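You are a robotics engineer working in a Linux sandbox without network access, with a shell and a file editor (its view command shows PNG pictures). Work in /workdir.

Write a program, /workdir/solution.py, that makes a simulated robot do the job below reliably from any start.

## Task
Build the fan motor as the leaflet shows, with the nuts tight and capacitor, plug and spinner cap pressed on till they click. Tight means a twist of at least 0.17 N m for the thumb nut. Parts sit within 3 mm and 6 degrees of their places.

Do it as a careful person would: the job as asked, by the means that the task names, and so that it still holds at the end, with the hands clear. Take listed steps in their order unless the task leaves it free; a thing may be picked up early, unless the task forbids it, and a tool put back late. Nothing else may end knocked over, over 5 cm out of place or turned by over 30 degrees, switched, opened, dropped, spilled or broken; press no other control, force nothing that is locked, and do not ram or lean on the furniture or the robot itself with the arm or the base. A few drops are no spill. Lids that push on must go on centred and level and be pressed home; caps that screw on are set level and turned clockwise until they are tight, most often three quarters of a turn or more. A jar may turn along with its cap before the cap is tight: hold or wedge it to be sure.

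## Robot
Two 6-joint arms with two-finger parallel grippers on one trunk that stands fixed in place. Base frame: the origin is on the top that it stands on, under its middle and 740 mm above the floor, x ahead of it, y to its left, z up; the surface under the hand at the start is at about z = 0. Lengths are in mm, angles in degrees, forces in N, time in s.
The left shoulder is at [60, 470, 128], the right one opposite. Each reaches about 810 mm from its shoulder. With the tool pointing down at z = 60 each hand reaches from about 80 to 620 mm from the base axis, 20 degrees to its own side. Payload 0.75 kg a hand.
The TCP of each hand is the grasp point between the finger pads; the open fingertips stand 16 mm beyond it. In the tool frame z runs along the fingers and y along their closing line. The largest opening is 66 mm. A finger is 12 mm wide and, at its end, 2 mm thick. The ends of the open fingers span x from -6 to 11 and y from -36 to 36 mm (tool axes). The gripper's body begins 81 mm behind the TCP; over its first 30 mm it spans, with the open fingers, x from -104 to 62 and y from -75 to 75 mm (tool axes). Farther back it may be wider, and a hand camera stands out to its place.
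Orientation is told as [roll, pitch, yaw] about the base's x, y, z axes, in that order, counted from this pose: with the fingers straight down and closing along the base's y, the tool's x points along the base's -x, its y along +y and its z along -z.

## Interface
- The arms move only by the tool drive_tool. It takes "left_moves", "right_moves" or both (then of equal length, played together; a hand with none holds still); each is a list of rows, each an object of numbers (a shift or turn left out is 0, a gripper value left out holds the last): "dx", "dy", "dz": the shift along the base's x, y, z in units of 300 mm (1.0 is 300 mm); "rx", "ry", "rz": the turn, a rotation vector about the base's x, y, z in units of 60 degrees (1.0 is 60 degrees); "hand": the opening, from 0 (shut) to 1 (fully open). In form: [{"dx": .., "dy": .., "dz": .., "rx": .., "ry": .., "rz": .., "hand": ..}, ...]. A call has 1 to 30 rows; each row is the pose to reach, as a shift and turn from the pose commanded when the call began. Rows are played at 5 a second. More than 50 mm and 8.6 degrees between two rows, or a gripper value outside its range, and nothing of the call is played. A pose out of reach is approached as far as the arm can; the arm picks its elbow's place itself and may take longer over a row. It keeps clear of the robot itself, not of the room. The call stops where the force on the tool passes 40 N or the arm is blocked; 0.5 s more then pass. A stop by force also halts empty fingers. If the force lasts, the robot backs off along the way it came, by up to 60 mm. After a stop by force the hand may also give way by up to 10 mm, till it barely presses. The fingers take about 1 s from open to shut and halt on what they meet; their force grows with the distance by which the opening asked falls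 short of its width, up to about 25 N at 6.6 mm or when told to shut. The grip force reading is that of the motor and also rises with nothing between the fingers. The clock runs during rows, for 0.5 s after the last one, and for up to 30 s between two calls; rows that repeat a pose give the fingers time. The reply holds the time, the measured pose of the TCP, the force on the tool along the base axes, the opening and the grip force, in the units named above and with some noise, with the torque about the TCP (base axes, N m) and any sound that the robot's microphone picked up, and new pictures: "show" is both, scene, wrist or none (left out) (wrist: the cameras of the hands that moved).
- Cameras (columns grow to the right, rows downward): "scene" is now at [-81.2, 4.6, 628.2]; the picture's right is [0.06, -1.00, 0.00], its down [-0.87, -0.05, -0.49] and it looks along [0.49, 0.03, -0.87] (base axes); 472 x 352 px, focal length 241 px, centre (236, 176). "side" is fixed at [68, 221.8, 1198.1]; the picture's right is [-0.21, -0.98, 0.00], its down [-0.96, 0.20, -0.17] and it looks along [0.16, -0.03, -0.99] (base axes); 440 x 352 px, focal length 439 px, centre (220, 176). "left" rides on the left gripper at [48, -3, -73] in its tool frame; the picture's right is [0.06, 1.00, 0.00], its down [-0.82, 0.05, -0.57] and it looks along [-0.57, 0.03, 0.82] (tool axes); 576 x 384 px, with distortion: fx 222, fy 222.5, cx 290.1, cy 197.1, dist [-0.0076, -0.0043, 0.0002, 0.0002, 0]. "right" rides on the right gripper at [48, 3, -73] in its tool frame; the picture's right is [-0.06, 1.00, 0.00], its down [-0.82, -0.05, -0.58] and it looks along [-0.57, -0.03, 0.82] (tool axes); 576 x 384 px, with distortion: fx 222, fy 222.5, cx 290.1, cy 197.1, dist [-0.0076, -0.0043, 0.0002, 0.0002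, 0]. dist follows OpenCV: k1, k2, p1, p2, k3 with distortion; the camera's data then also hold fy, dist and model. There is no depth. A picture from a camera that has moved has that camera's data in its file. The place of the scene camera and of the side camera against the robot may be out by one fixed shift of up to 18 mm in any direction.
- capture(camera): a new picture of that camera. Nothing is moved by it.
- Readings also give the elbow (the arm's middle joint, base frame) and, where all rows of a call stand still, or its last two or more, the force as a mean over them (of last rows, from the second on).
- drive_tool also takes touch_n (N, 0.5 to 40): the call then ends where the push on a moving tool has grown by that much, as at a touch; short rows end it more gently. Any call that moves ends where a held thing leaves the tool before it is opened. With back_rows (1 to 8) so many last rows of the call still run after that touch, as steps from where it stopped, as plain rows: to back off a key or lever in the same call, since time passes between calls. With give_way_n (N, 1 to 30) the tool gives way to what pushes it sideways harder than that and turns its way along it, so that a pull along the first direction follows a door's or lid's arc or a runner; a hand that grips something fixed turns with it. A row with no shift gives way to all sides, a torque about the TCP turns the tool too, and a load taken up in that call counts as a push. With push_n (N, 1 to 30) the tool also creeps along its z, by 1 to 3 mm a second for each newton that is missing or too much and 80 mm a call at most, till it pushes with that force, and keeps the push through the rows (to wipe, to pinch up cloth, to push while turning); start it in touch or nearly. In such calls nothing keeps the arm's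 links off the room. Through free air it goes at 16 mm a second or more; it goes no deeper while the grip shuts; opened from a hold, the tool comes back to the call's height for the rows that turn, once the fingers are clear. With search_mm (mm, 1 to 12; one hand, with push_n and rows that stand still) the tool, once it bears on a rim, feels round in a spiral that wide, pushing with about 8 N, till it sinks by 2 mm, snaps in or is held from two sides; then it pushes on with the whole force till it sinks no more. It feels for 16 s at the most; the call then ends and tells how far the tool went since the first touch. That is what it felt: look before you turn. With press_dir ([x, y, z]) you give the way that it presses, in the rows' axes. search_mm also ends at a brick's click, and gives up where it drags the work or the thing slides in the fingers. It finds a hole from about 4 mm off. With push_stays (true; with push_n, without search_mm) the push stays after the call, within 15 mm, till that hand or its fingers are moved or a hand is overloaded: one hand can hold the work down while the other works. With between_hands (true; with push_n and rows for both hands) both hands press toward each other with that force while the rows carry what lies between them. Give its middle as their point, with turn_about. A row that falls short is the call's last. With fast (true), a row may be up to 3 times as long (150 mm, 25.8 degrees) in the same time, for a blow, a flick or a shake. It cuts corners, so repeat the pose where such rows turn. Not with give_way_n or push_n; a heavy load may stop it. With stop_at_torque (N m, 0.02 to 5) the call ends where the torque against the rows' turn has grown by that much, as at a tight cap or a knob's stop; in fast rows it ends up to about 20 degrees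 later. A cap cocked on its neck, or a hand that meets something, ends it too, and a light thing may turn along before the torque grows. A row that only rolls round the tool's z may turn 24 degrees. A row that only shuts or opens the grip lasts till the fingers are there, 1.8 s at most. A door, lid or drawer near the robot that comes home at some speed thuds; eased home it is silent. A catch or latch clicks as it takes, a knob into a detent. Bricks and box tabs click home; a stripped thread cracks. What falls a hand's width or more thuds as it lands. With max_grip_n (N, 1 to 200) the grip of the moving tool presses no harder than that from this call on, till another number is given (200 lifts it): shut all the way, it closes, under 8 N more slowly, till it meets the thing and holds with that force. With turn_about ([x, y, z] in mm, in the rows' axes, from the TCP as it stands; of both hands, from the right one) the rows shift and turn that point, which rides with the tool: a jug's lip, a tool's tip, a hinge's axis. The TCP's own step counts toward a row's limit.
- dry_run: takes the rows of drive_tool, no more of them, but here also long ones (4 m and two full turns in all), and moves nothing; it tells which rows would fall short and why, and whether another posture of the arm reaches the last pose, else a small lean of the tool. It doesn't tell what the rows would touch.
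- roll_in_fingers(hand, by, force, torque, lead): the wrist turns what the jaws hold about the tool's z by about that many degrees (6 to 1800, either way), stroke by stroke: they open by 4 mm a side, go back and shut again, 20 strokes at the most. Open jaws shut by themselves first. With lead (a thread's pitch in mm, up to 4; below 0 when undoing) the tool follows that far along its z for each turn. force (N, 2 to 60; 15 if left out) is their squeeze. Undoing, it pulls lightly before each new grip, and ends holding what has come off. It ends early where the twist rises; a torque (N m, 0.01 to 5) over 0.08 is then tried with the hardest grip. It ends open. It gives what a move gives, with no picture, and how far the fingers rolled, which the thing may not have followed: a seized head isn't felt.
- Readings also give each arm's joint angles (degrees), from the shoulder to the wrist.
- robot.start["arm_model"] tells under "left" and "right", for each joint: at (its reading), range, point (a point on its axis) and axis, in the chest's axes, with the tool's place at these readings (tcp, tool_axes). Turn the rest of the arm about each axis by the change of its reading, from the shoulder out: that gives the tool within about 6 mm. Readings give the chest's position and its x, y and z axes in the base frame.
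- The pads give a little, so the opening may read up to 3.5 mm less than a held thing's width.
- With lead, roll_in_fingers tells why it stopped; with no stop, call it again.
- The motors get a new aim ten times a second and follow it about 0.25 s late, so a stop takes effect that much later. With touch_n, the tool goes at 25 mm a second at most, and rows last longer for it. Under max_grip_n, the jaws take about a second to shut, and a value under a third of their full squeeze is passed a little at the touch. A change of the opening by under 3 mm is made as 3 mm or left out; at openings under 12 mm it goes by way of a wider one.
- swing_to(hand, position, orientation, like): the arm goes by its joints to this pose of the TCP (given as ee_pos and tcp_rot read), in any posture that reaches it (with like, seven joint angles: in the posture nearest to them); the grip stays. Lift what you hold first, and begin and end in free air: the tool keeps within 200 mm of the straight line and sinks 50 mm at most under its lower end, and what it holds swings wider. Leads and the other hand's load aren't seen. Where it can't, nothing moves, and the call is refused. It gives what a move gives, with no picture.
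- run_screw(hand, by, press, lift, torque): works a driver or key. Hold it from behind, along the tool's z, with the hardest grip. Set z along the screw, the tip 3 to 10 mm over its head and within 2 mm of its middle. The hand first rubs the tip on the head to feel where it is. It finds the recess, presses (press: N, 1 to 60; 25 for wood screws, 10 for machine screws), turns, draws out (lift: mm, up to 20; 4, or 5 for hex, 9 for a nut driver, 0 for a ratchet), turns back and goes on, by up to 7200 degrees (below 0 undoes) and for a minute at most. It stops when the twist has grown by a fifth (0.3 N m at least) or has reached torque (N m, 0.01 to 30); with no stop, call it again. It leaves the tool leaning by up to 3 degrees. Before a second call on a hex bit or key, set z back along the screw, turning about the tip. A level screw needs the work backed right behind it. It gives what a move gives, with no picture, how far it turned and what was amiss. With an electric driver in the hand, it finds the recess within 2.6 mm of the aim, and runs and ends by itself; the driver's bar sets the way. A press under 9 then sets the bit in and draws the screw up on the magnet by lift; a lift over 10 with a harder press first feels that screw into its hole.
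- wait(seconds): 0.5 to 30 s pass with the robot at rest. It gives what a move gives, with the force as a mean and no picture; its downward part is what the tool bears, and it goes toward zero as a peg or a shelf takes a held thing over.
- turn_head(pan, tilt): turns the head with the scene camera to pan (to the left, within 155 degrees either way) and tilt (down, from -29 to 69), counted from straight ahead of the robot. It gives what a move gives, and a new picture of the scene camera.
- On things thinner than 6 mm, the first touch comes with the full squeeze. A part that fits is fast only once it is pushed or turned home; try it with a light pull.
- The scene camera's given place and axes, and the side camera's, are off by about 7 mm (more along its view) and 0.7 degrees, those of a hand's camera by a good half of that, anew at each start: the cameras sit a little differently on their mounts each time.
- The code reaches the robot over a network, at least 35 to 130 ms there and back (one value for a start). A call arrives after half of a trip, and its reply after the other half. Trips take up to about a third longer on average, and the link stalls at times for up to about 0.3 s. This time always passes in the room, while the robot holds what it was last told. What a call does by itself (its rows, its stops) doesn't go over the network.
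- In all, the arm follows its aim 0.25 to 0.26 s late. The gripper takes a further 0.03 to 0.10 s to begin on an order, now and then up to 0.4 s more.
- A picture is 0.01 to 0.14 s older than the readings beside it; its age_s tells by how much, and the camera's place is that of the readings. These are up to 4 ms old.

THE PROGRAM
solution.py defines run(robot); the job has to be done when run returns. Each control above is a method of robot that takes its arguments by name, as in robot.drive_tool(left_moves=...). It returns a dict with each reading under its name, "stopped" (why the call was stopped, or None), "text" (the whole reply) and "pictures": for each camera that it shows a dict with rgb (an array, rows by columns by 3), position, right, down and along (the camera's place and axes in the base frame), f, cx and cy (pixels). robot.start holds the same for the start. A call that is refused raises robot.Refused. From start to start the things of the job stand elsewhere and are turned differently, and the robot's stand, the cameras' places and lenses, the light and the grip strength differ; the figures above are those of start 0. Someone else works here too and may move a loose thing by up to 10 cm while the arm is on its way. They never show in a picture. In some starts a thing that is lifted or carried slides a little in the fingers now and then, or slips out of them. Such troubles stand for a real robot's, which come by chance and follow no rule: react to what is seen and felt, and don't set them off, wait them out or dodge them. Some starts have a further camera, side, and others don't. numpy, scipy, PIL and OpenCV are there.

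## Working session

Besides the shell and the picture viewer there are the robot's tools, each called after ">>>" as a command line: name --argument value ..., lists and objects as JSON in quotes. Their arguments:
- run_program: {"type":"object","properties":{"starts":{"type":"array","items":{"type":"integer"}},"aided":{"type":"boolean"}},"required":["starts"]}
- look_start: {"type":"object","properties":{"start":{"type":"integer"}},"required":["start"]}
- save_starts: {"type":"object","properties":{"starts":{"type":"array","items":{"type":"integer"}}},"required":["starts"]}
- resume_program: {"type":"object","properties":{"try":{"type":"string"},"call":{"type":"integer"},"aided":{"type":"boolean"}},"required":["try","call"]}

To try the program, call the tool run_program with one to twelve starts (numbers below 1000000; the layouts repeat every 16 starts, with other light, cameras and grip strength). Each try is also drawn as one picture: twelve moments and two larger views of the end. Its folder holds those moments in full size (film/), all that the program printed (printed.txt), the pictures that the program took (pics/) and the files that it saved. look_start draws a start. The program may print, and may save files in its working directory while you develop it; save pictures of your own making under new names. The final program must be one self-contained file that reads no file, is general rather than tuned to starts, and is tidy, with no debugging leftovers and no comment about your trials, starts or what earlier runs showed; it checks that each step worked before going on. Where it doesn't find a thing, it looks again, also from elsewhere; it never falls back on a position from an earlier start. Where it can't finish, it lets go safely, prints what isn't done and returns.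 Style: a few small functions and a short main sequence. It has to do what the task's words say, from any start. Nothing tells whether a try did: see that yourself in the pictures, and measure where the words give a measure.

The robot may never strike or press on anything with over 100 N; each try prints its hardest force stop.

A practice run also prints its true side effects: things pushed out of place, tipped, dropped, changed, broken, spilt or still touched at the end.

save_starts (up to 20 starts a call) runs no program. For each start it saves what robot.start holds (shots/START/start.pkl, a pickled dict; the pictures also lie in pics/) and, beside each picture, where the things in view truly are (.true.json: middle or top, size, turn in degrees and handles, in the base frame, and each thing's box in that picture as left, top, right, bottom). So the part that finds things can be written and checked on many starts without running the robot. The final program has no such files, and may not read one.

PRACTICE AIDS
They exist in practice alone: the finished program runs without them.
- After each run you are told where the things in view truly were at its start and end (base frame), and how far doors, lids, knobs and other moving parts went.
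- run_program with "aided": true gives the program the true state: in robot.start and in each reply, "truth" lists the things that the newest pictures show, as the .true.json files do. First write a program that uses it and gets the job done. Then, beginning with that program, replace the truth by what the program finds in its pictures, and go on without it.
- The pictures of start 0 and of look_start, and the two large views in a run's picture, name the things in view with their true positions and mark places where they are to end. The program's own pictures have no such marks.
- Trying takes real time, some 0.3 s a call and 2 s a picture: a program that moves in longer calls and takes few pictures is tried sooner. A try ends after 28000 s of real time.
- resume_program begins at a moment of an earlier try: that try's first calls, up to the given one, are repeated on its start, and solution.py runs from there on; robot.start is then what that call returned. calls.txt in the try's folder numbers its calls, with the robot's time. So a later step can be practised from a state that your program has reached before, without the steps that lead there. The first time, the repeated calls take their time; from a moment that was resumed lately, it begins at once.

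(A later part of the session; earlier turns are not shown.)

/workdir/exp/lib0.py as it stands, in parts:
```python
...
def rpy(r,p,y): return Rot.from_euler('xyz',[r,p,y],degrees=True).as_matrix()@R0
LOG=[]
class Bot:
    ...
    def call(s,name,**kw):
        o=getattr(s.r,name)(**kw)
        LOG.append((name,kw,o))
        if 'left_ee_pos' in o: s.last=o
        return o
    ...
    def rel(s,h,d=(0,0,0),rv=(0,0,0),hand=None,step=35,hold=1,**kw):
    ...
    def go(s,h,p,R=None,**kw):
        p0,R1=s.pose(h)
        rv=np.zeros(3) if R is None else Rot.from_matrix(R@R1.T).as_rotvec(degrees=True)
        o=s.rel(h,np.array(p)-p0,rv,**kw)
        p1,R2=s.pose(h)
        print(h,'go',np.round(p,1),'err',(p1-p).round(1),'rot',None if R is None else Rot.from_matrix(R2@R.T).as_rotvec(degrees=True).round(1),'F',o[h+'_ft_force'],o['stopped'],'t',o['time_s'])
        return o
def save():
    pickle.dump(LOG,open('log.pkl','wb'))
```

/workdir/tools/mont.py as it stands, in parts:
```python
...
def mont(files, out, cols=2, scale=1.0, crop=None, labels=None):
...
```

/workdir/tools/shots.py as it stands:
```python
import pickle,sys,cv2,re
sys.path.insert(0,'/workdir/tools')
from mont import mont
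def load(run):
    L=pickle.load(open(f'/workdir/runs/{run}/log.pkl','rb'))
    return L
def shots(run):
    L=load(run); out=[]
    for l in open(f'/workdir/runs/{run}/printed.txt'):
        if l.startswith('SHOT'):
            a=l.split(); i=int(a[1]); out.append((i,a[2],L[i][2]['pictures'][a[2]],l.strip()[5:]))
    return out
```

View /workdir/view/a.png

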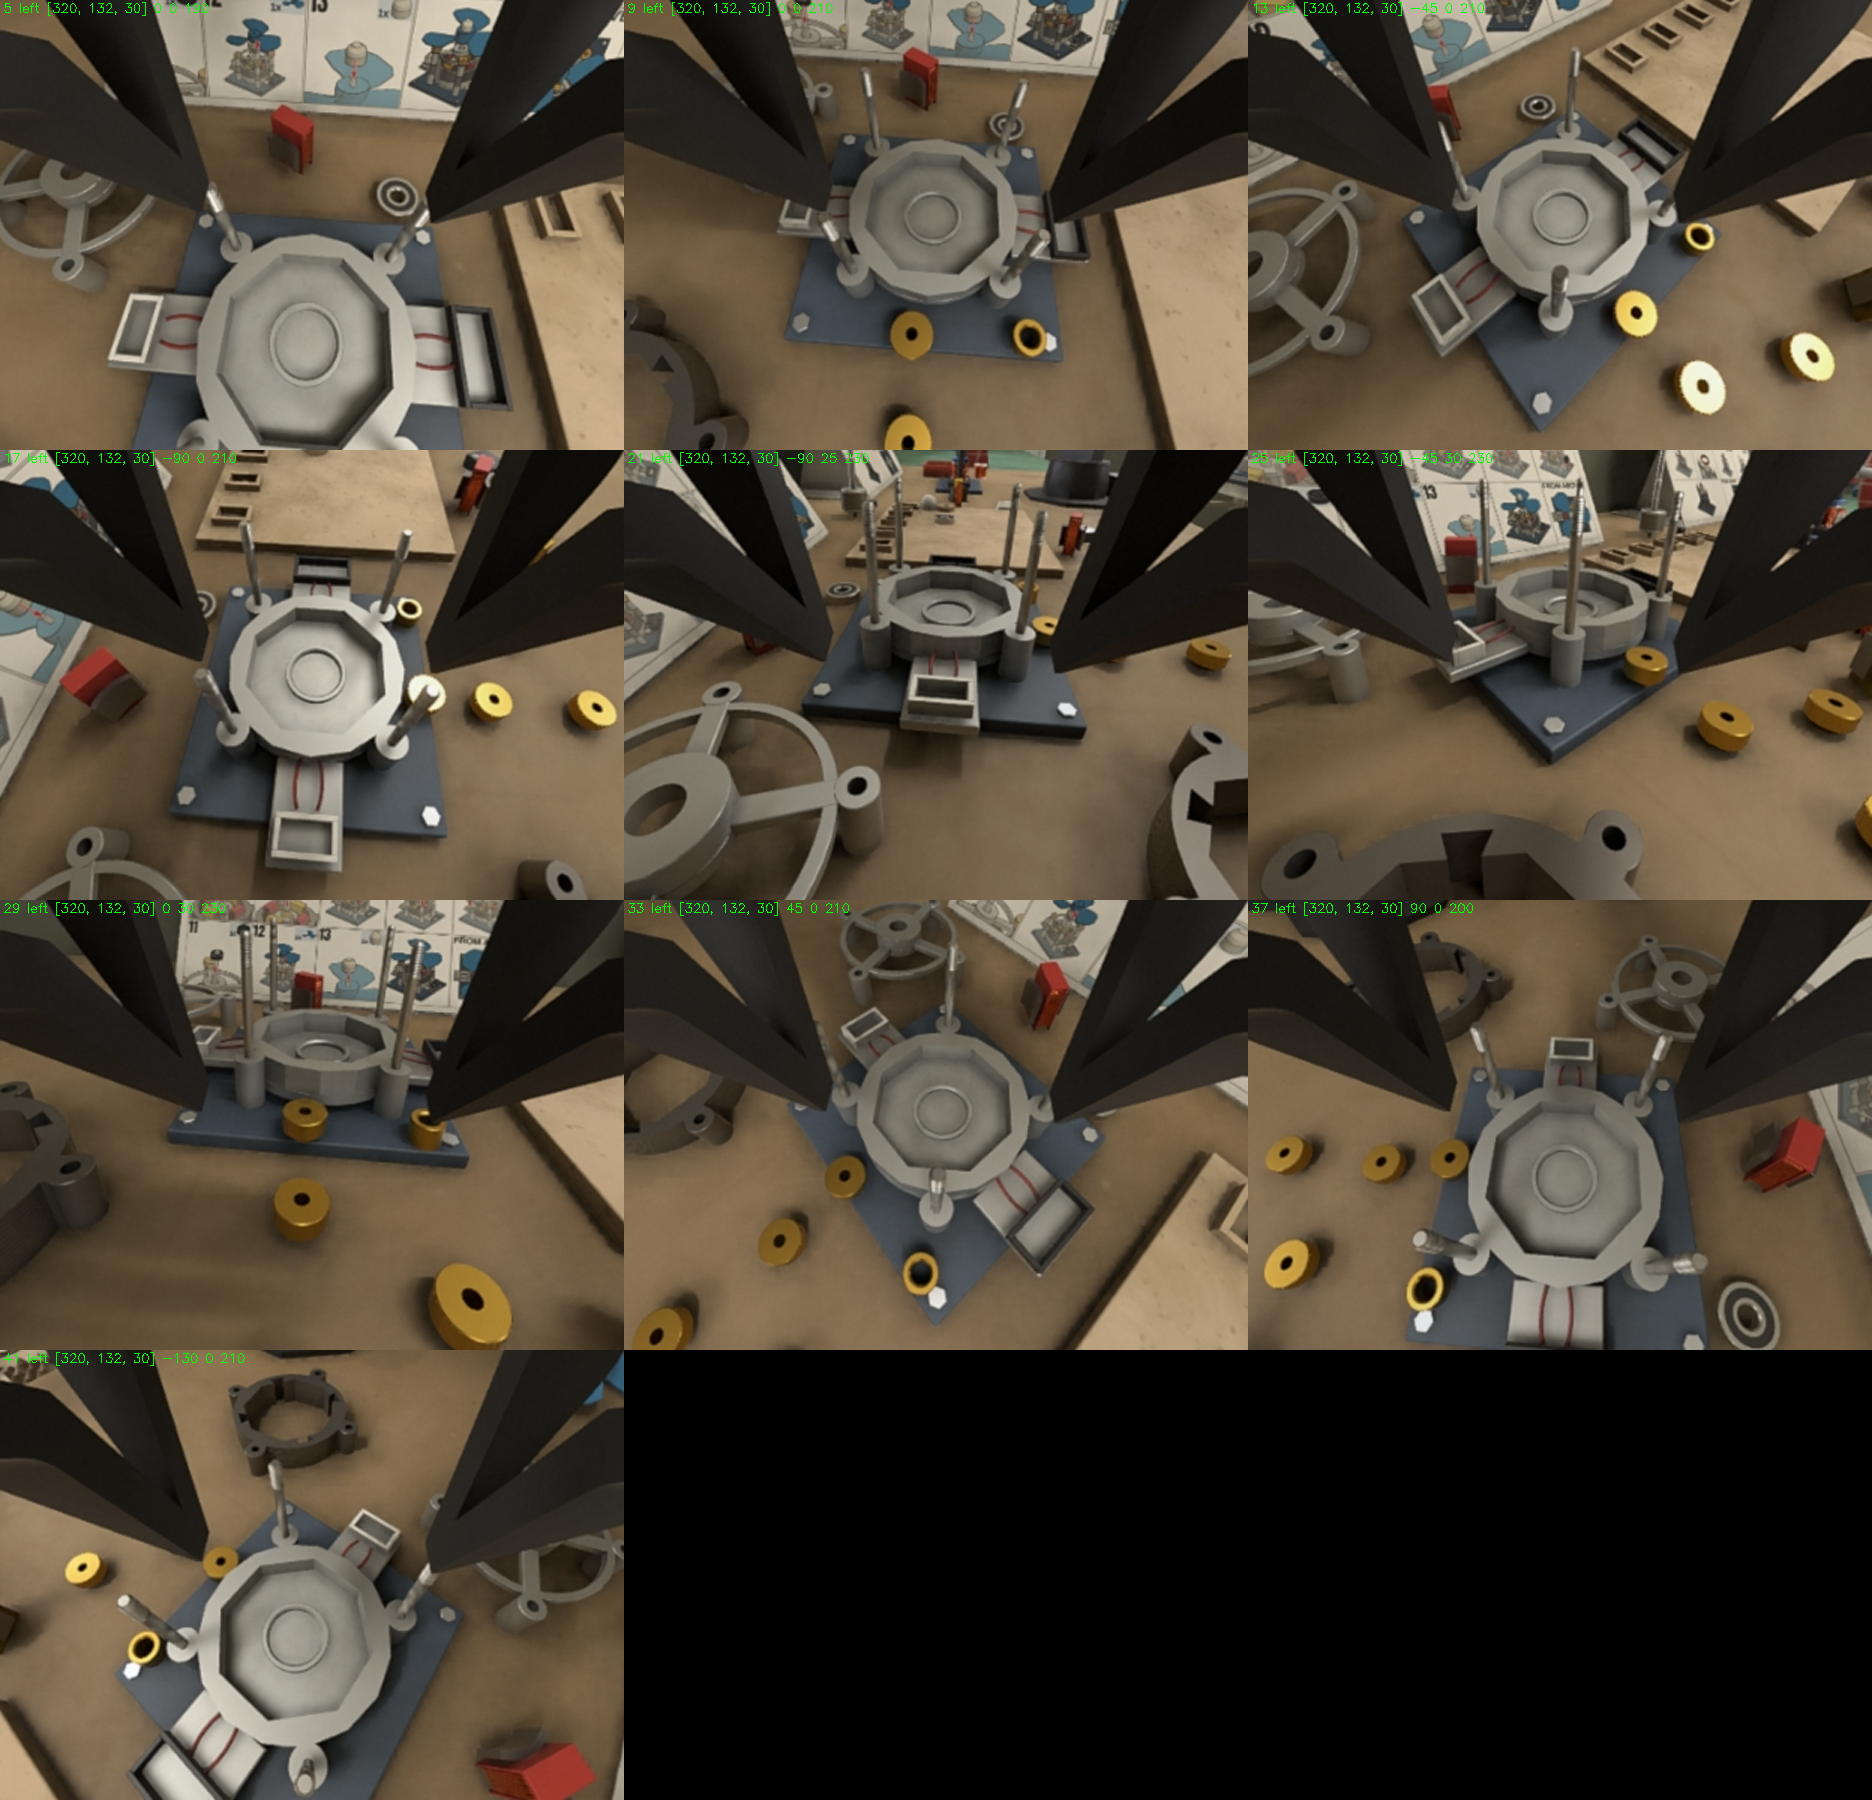

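View /workdir/view/b.png

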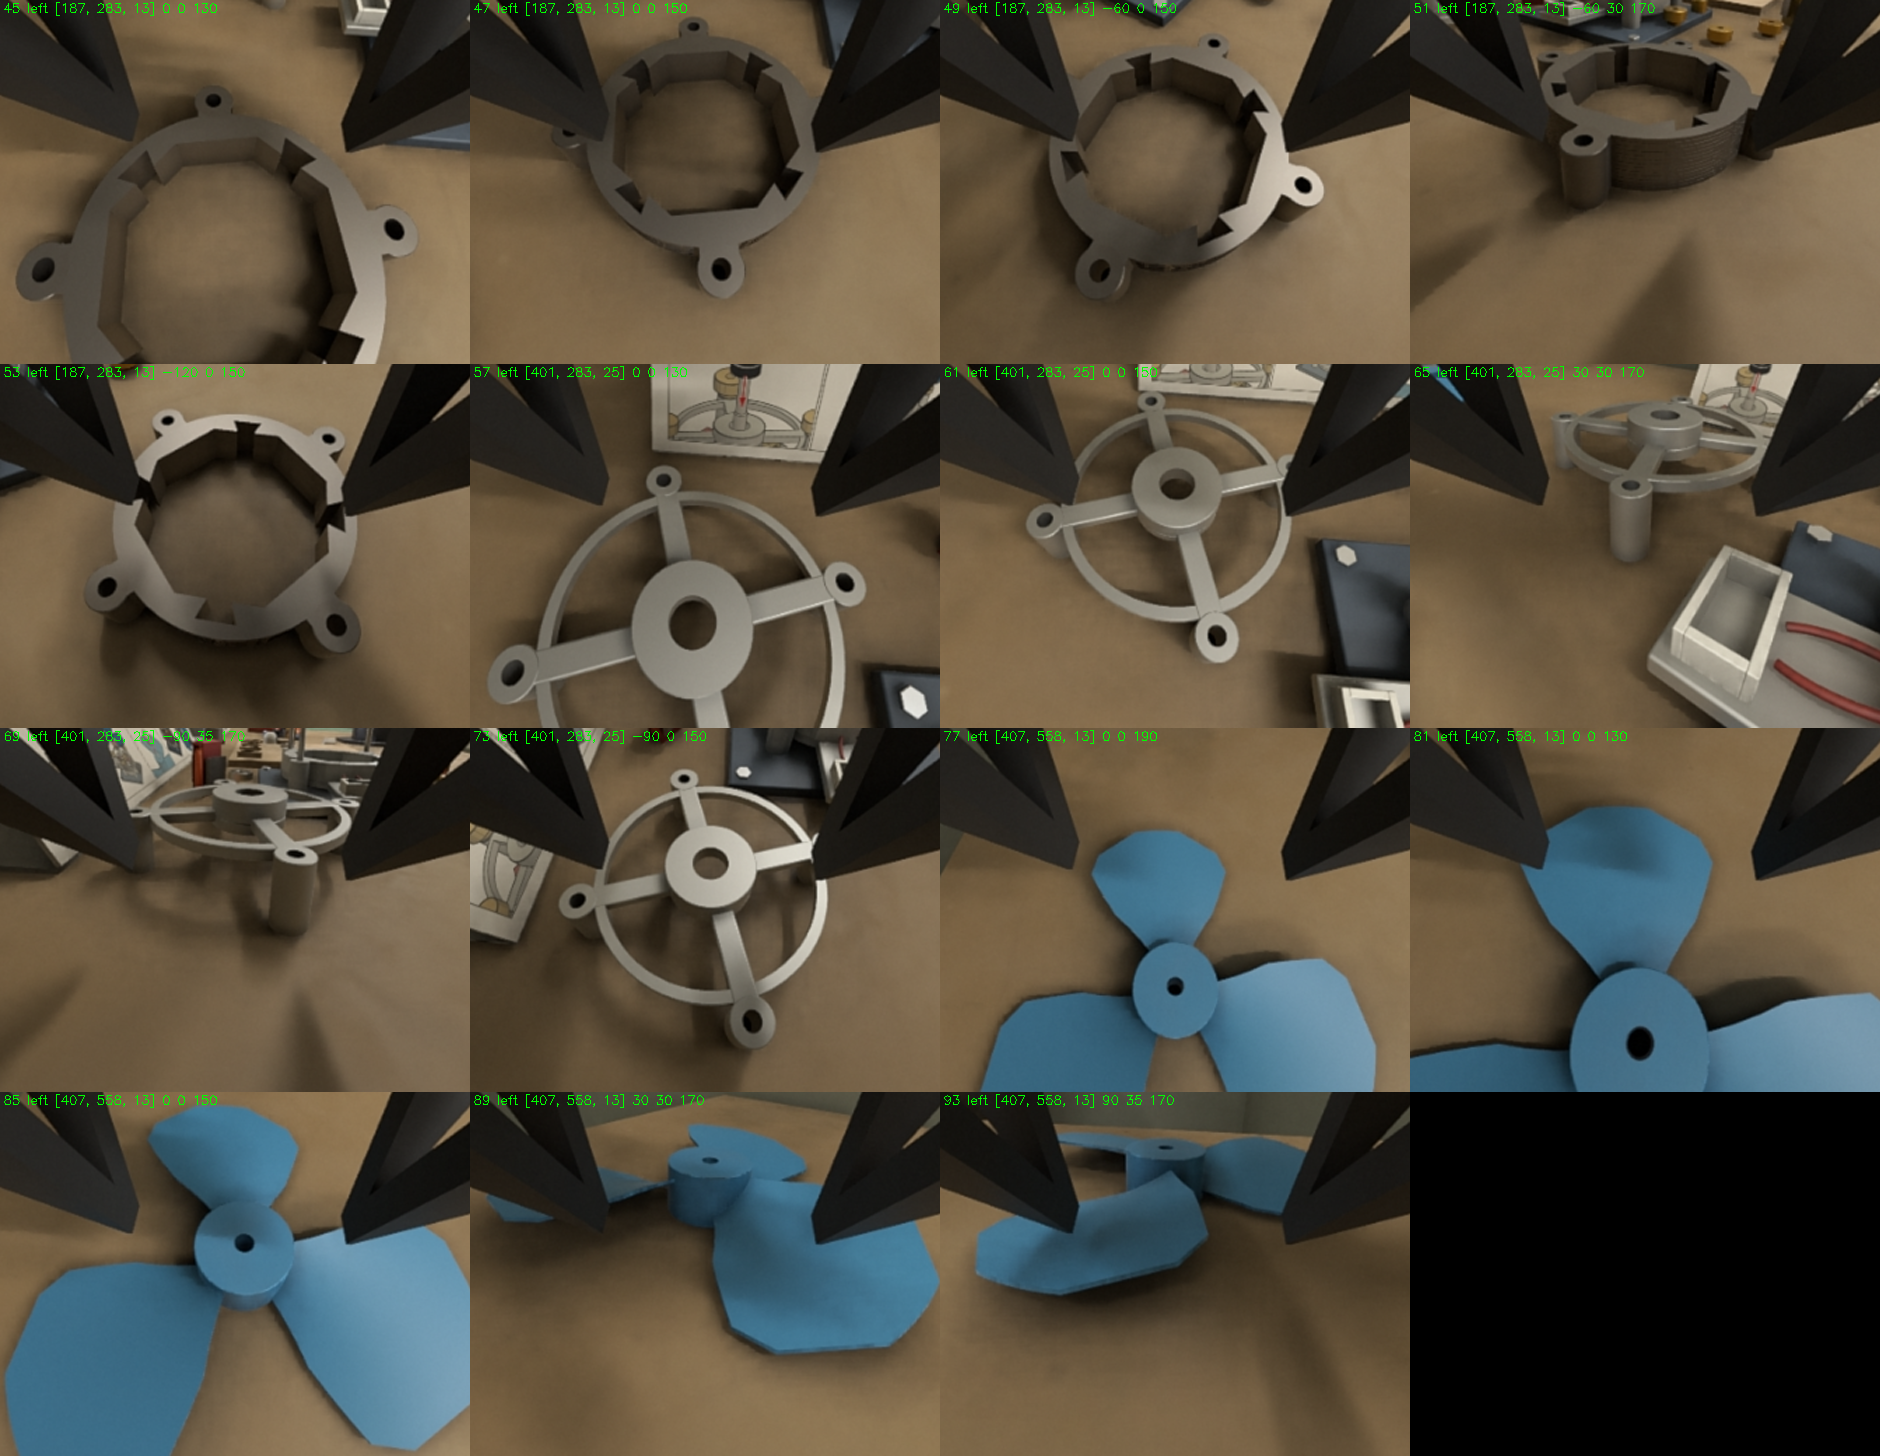

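View /workdir/view/c.png

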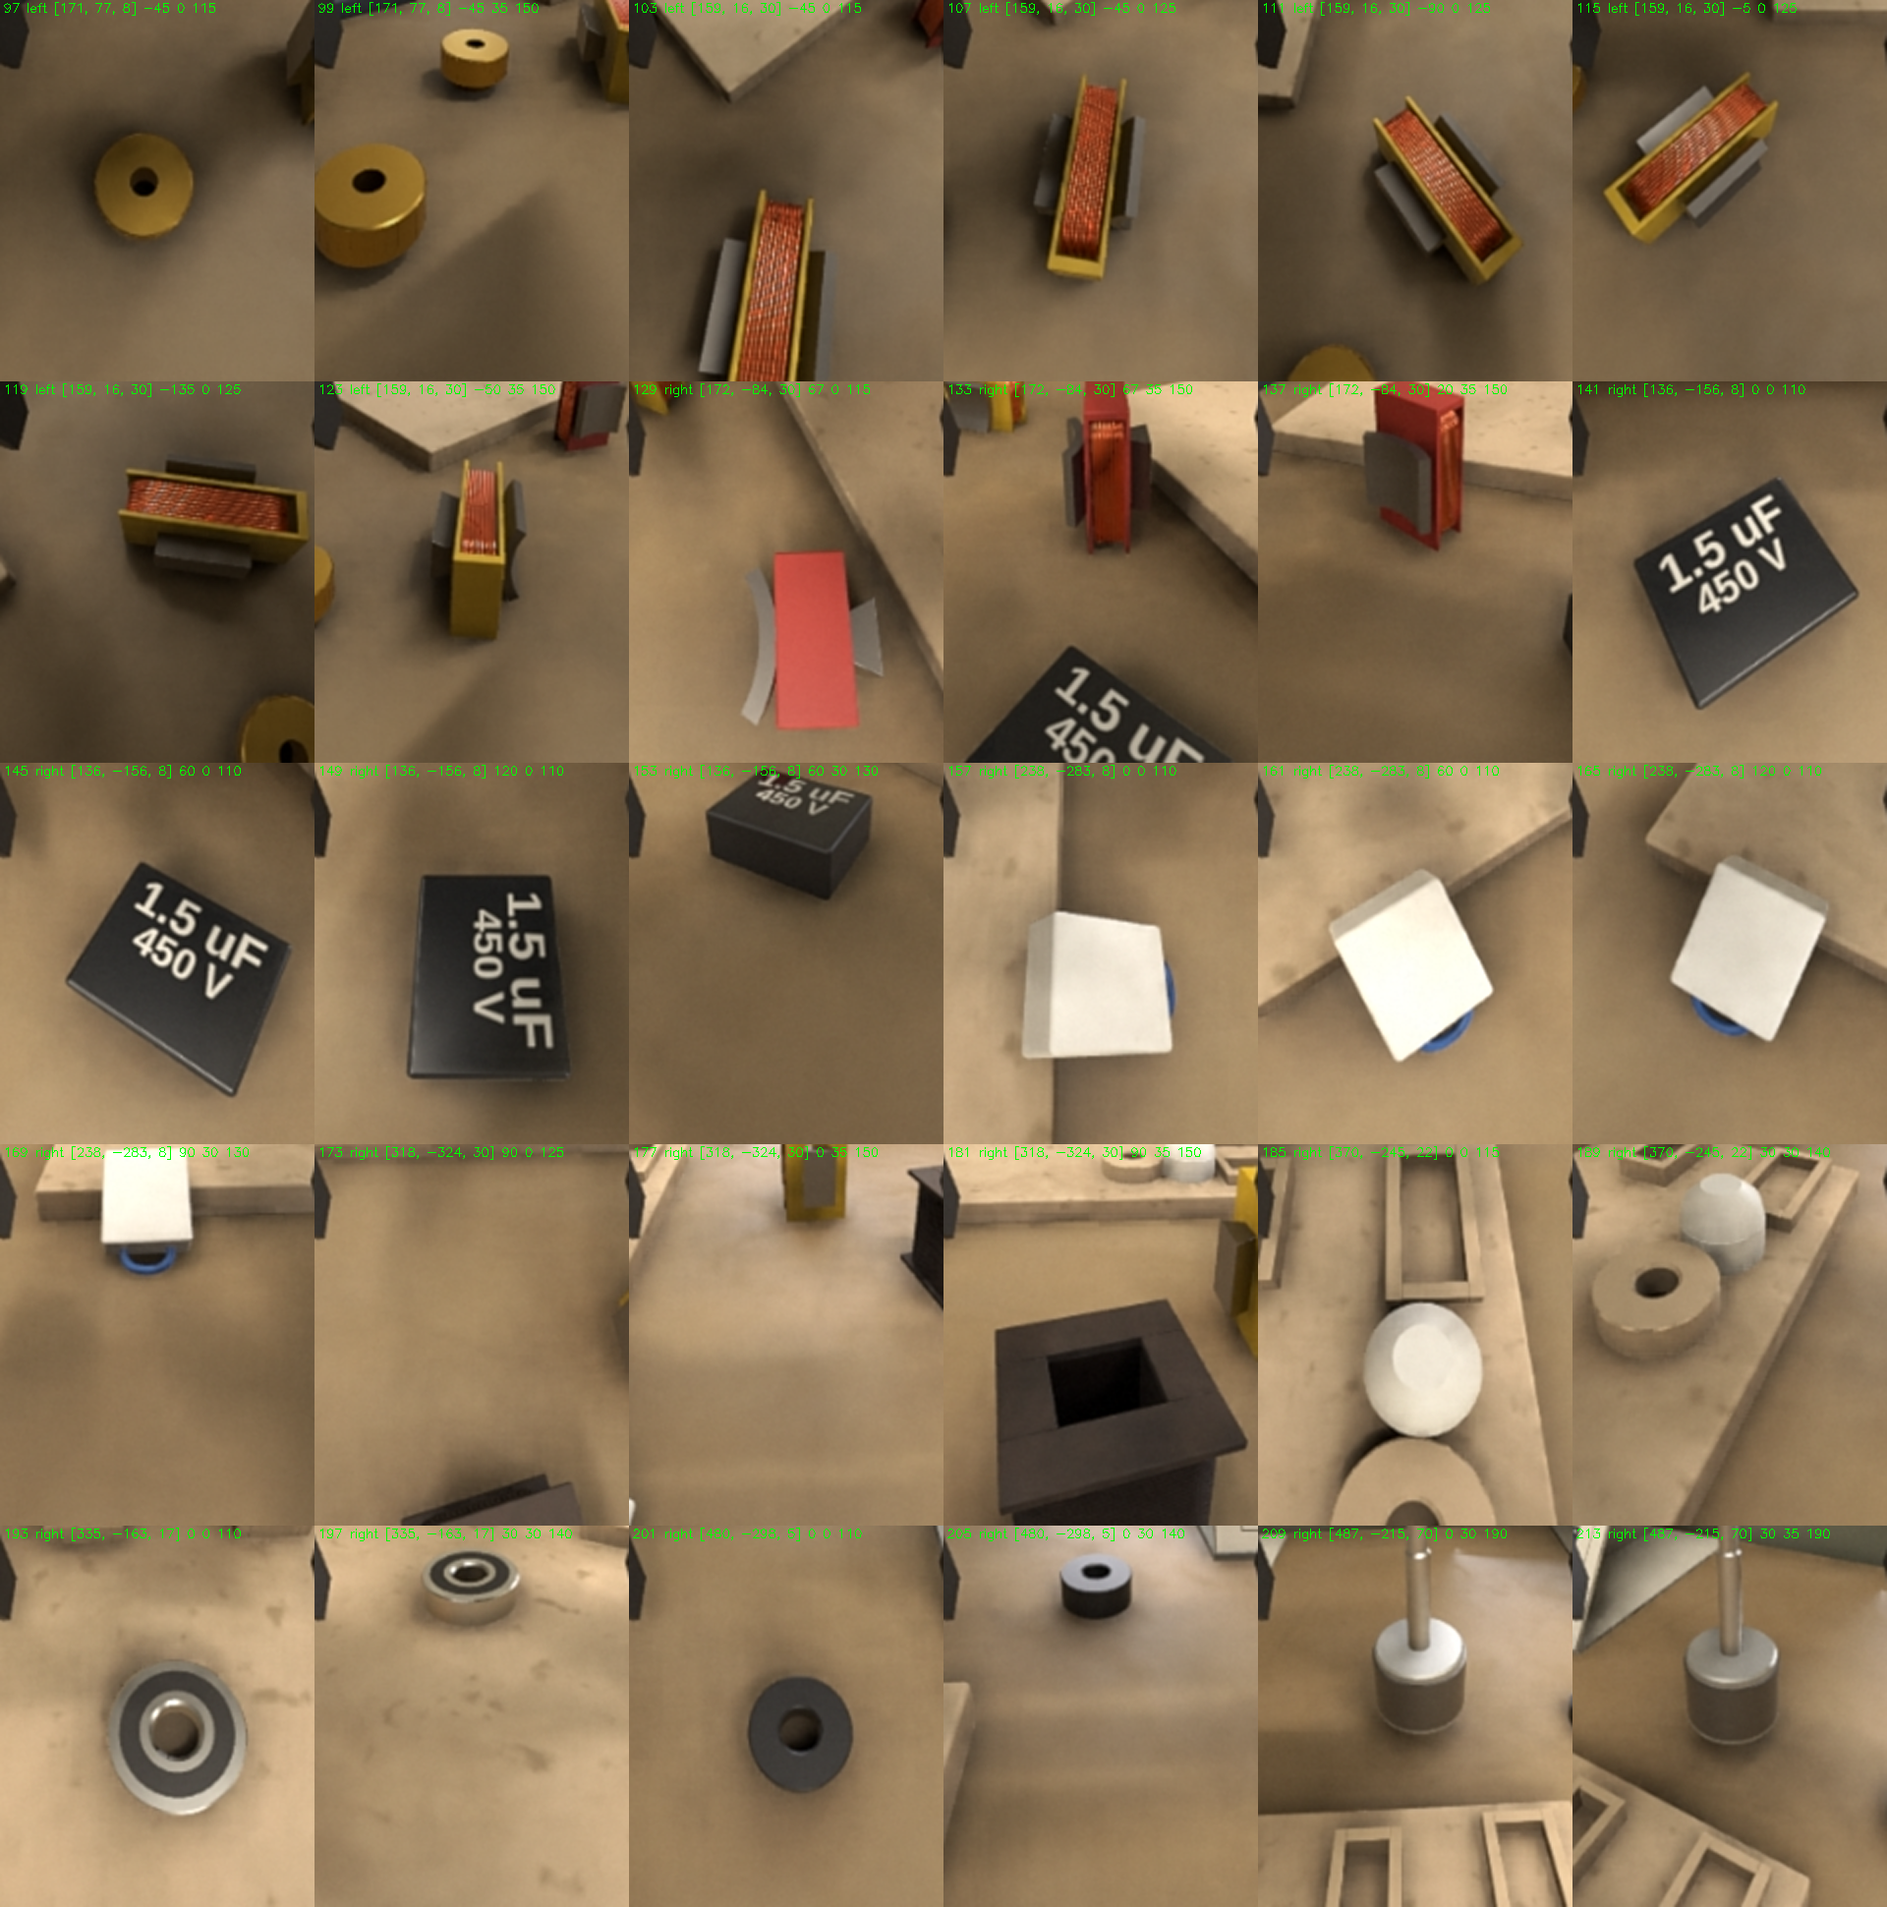

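```bash
cd /workdir
cat > exp/e3.py <<'E'
def view(t,yaw,tilt,dist,off=0):
    R=rpy(0,-tilt,yaw); a=np.radians(35-off)
    d=R@np.array([-np.sin(a),0,np.cos(a)])
    cam=np.array(t,float)-d*dist
    return cam-R@np.array([48,0,-73.]),R
def findbase(p):
    import cv2
    im=p['rgb'].astype(float); m=((im[...,2]>im[...,0]*1.1)&(im[...,2]>40)).astype(np.uint8)
    v,u=np.nonzero(m); d=p['along']+np.outer((u-p['cx'])/p['f'],p['right'])+np.outer((v-p['cy'])/p['f'],p['down'])
    P=p['position']+d*((10-p['position'][2])/d[:,2])[:,None]
    k=(P[:,0]>180)&(P[:,0]<470)&(P[:,1]>0)&(P[:,1]<330)
    P=P[k]; return (np.percentile(P,2,axis=0)+np.percentile(P,98,axis=0))/2
def run(robot):
    b=Bot(robot); h='left'
    try:
        B=findbase(robot.start['pictures']['scene']); B[2]=30; print(B)
        b.go('right',[250,-350,300],rpy(0,0,0))
        b.go(h,[B[0],B[1],170],rpy(0,0,0),hold=0)
        for i in range(4): b.call('wait',seconds=0.5)
        b.call('wait',seconds=3)
        for ax in range(3):
            for s in [1.5]*7+[-1.5]*14+[1.5]*7:
                d=np.zeros(3); d[ax]=s; b.rel(h,d,hold=0)
        # dither
        for amp in (15,8):
          for d0 in ([20,10,20],[-20,-10,-20],[-20,20,-20],[20,-20,20]):
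            rows=[]
            for k in range(10):
                a=amp*(1-k/9)*(-1)**k
                rows.append(dict(dx=(d0[0]+a*0.7)/300,dy=(d0[1])/300,dz=(d0[2]+a*0.7)/300))
            b.call('drive_tool',left_moves=rows)
        for yaw,tilt,dist,off in [(0,0,220,20),(-45,0,220,15),(-90,0,220,15),(-90,25,250,5),(-20,25,250,5),(45,0,220,15),(90,0,220,20),(0,0,350,10),(-45,-15,250,15)]:
            p,R=view(B,yaw,tilt,dist,off); p[2]=max(p[2],150)
            b.go(h,p,R); b.go(h,p,R,show='wrist'); print('SHOT',len(LOG)-1,h)
        p,R=view(B,-45,0,220,15)
        for d in ([30,0,0],[-30,0,0],[0,30,0],[0,-30,0],[0,0,30]):
            b.go(h,p+d,R,hold=0); b.go(h,p,R,show='wrist'); print('SHOT',len(LOG)-1,h)
        for s in (1,-1):
            b.rel(h,rv=(0,0,12*s),hold=0); b.rel(h,rv=(0,0,-12*s),show='wrist'); print('SHOT',len(LOG)-1,h)
        for g in (0.5,0.25,0):
            b.rel(h,hand=g,show='wrist'); print('SHOT',len(LOG)-1,h)
    finally:
        save()
E
cat exp/lib0.py exp/e3.py > solution.py
```

```text
(no output)
```

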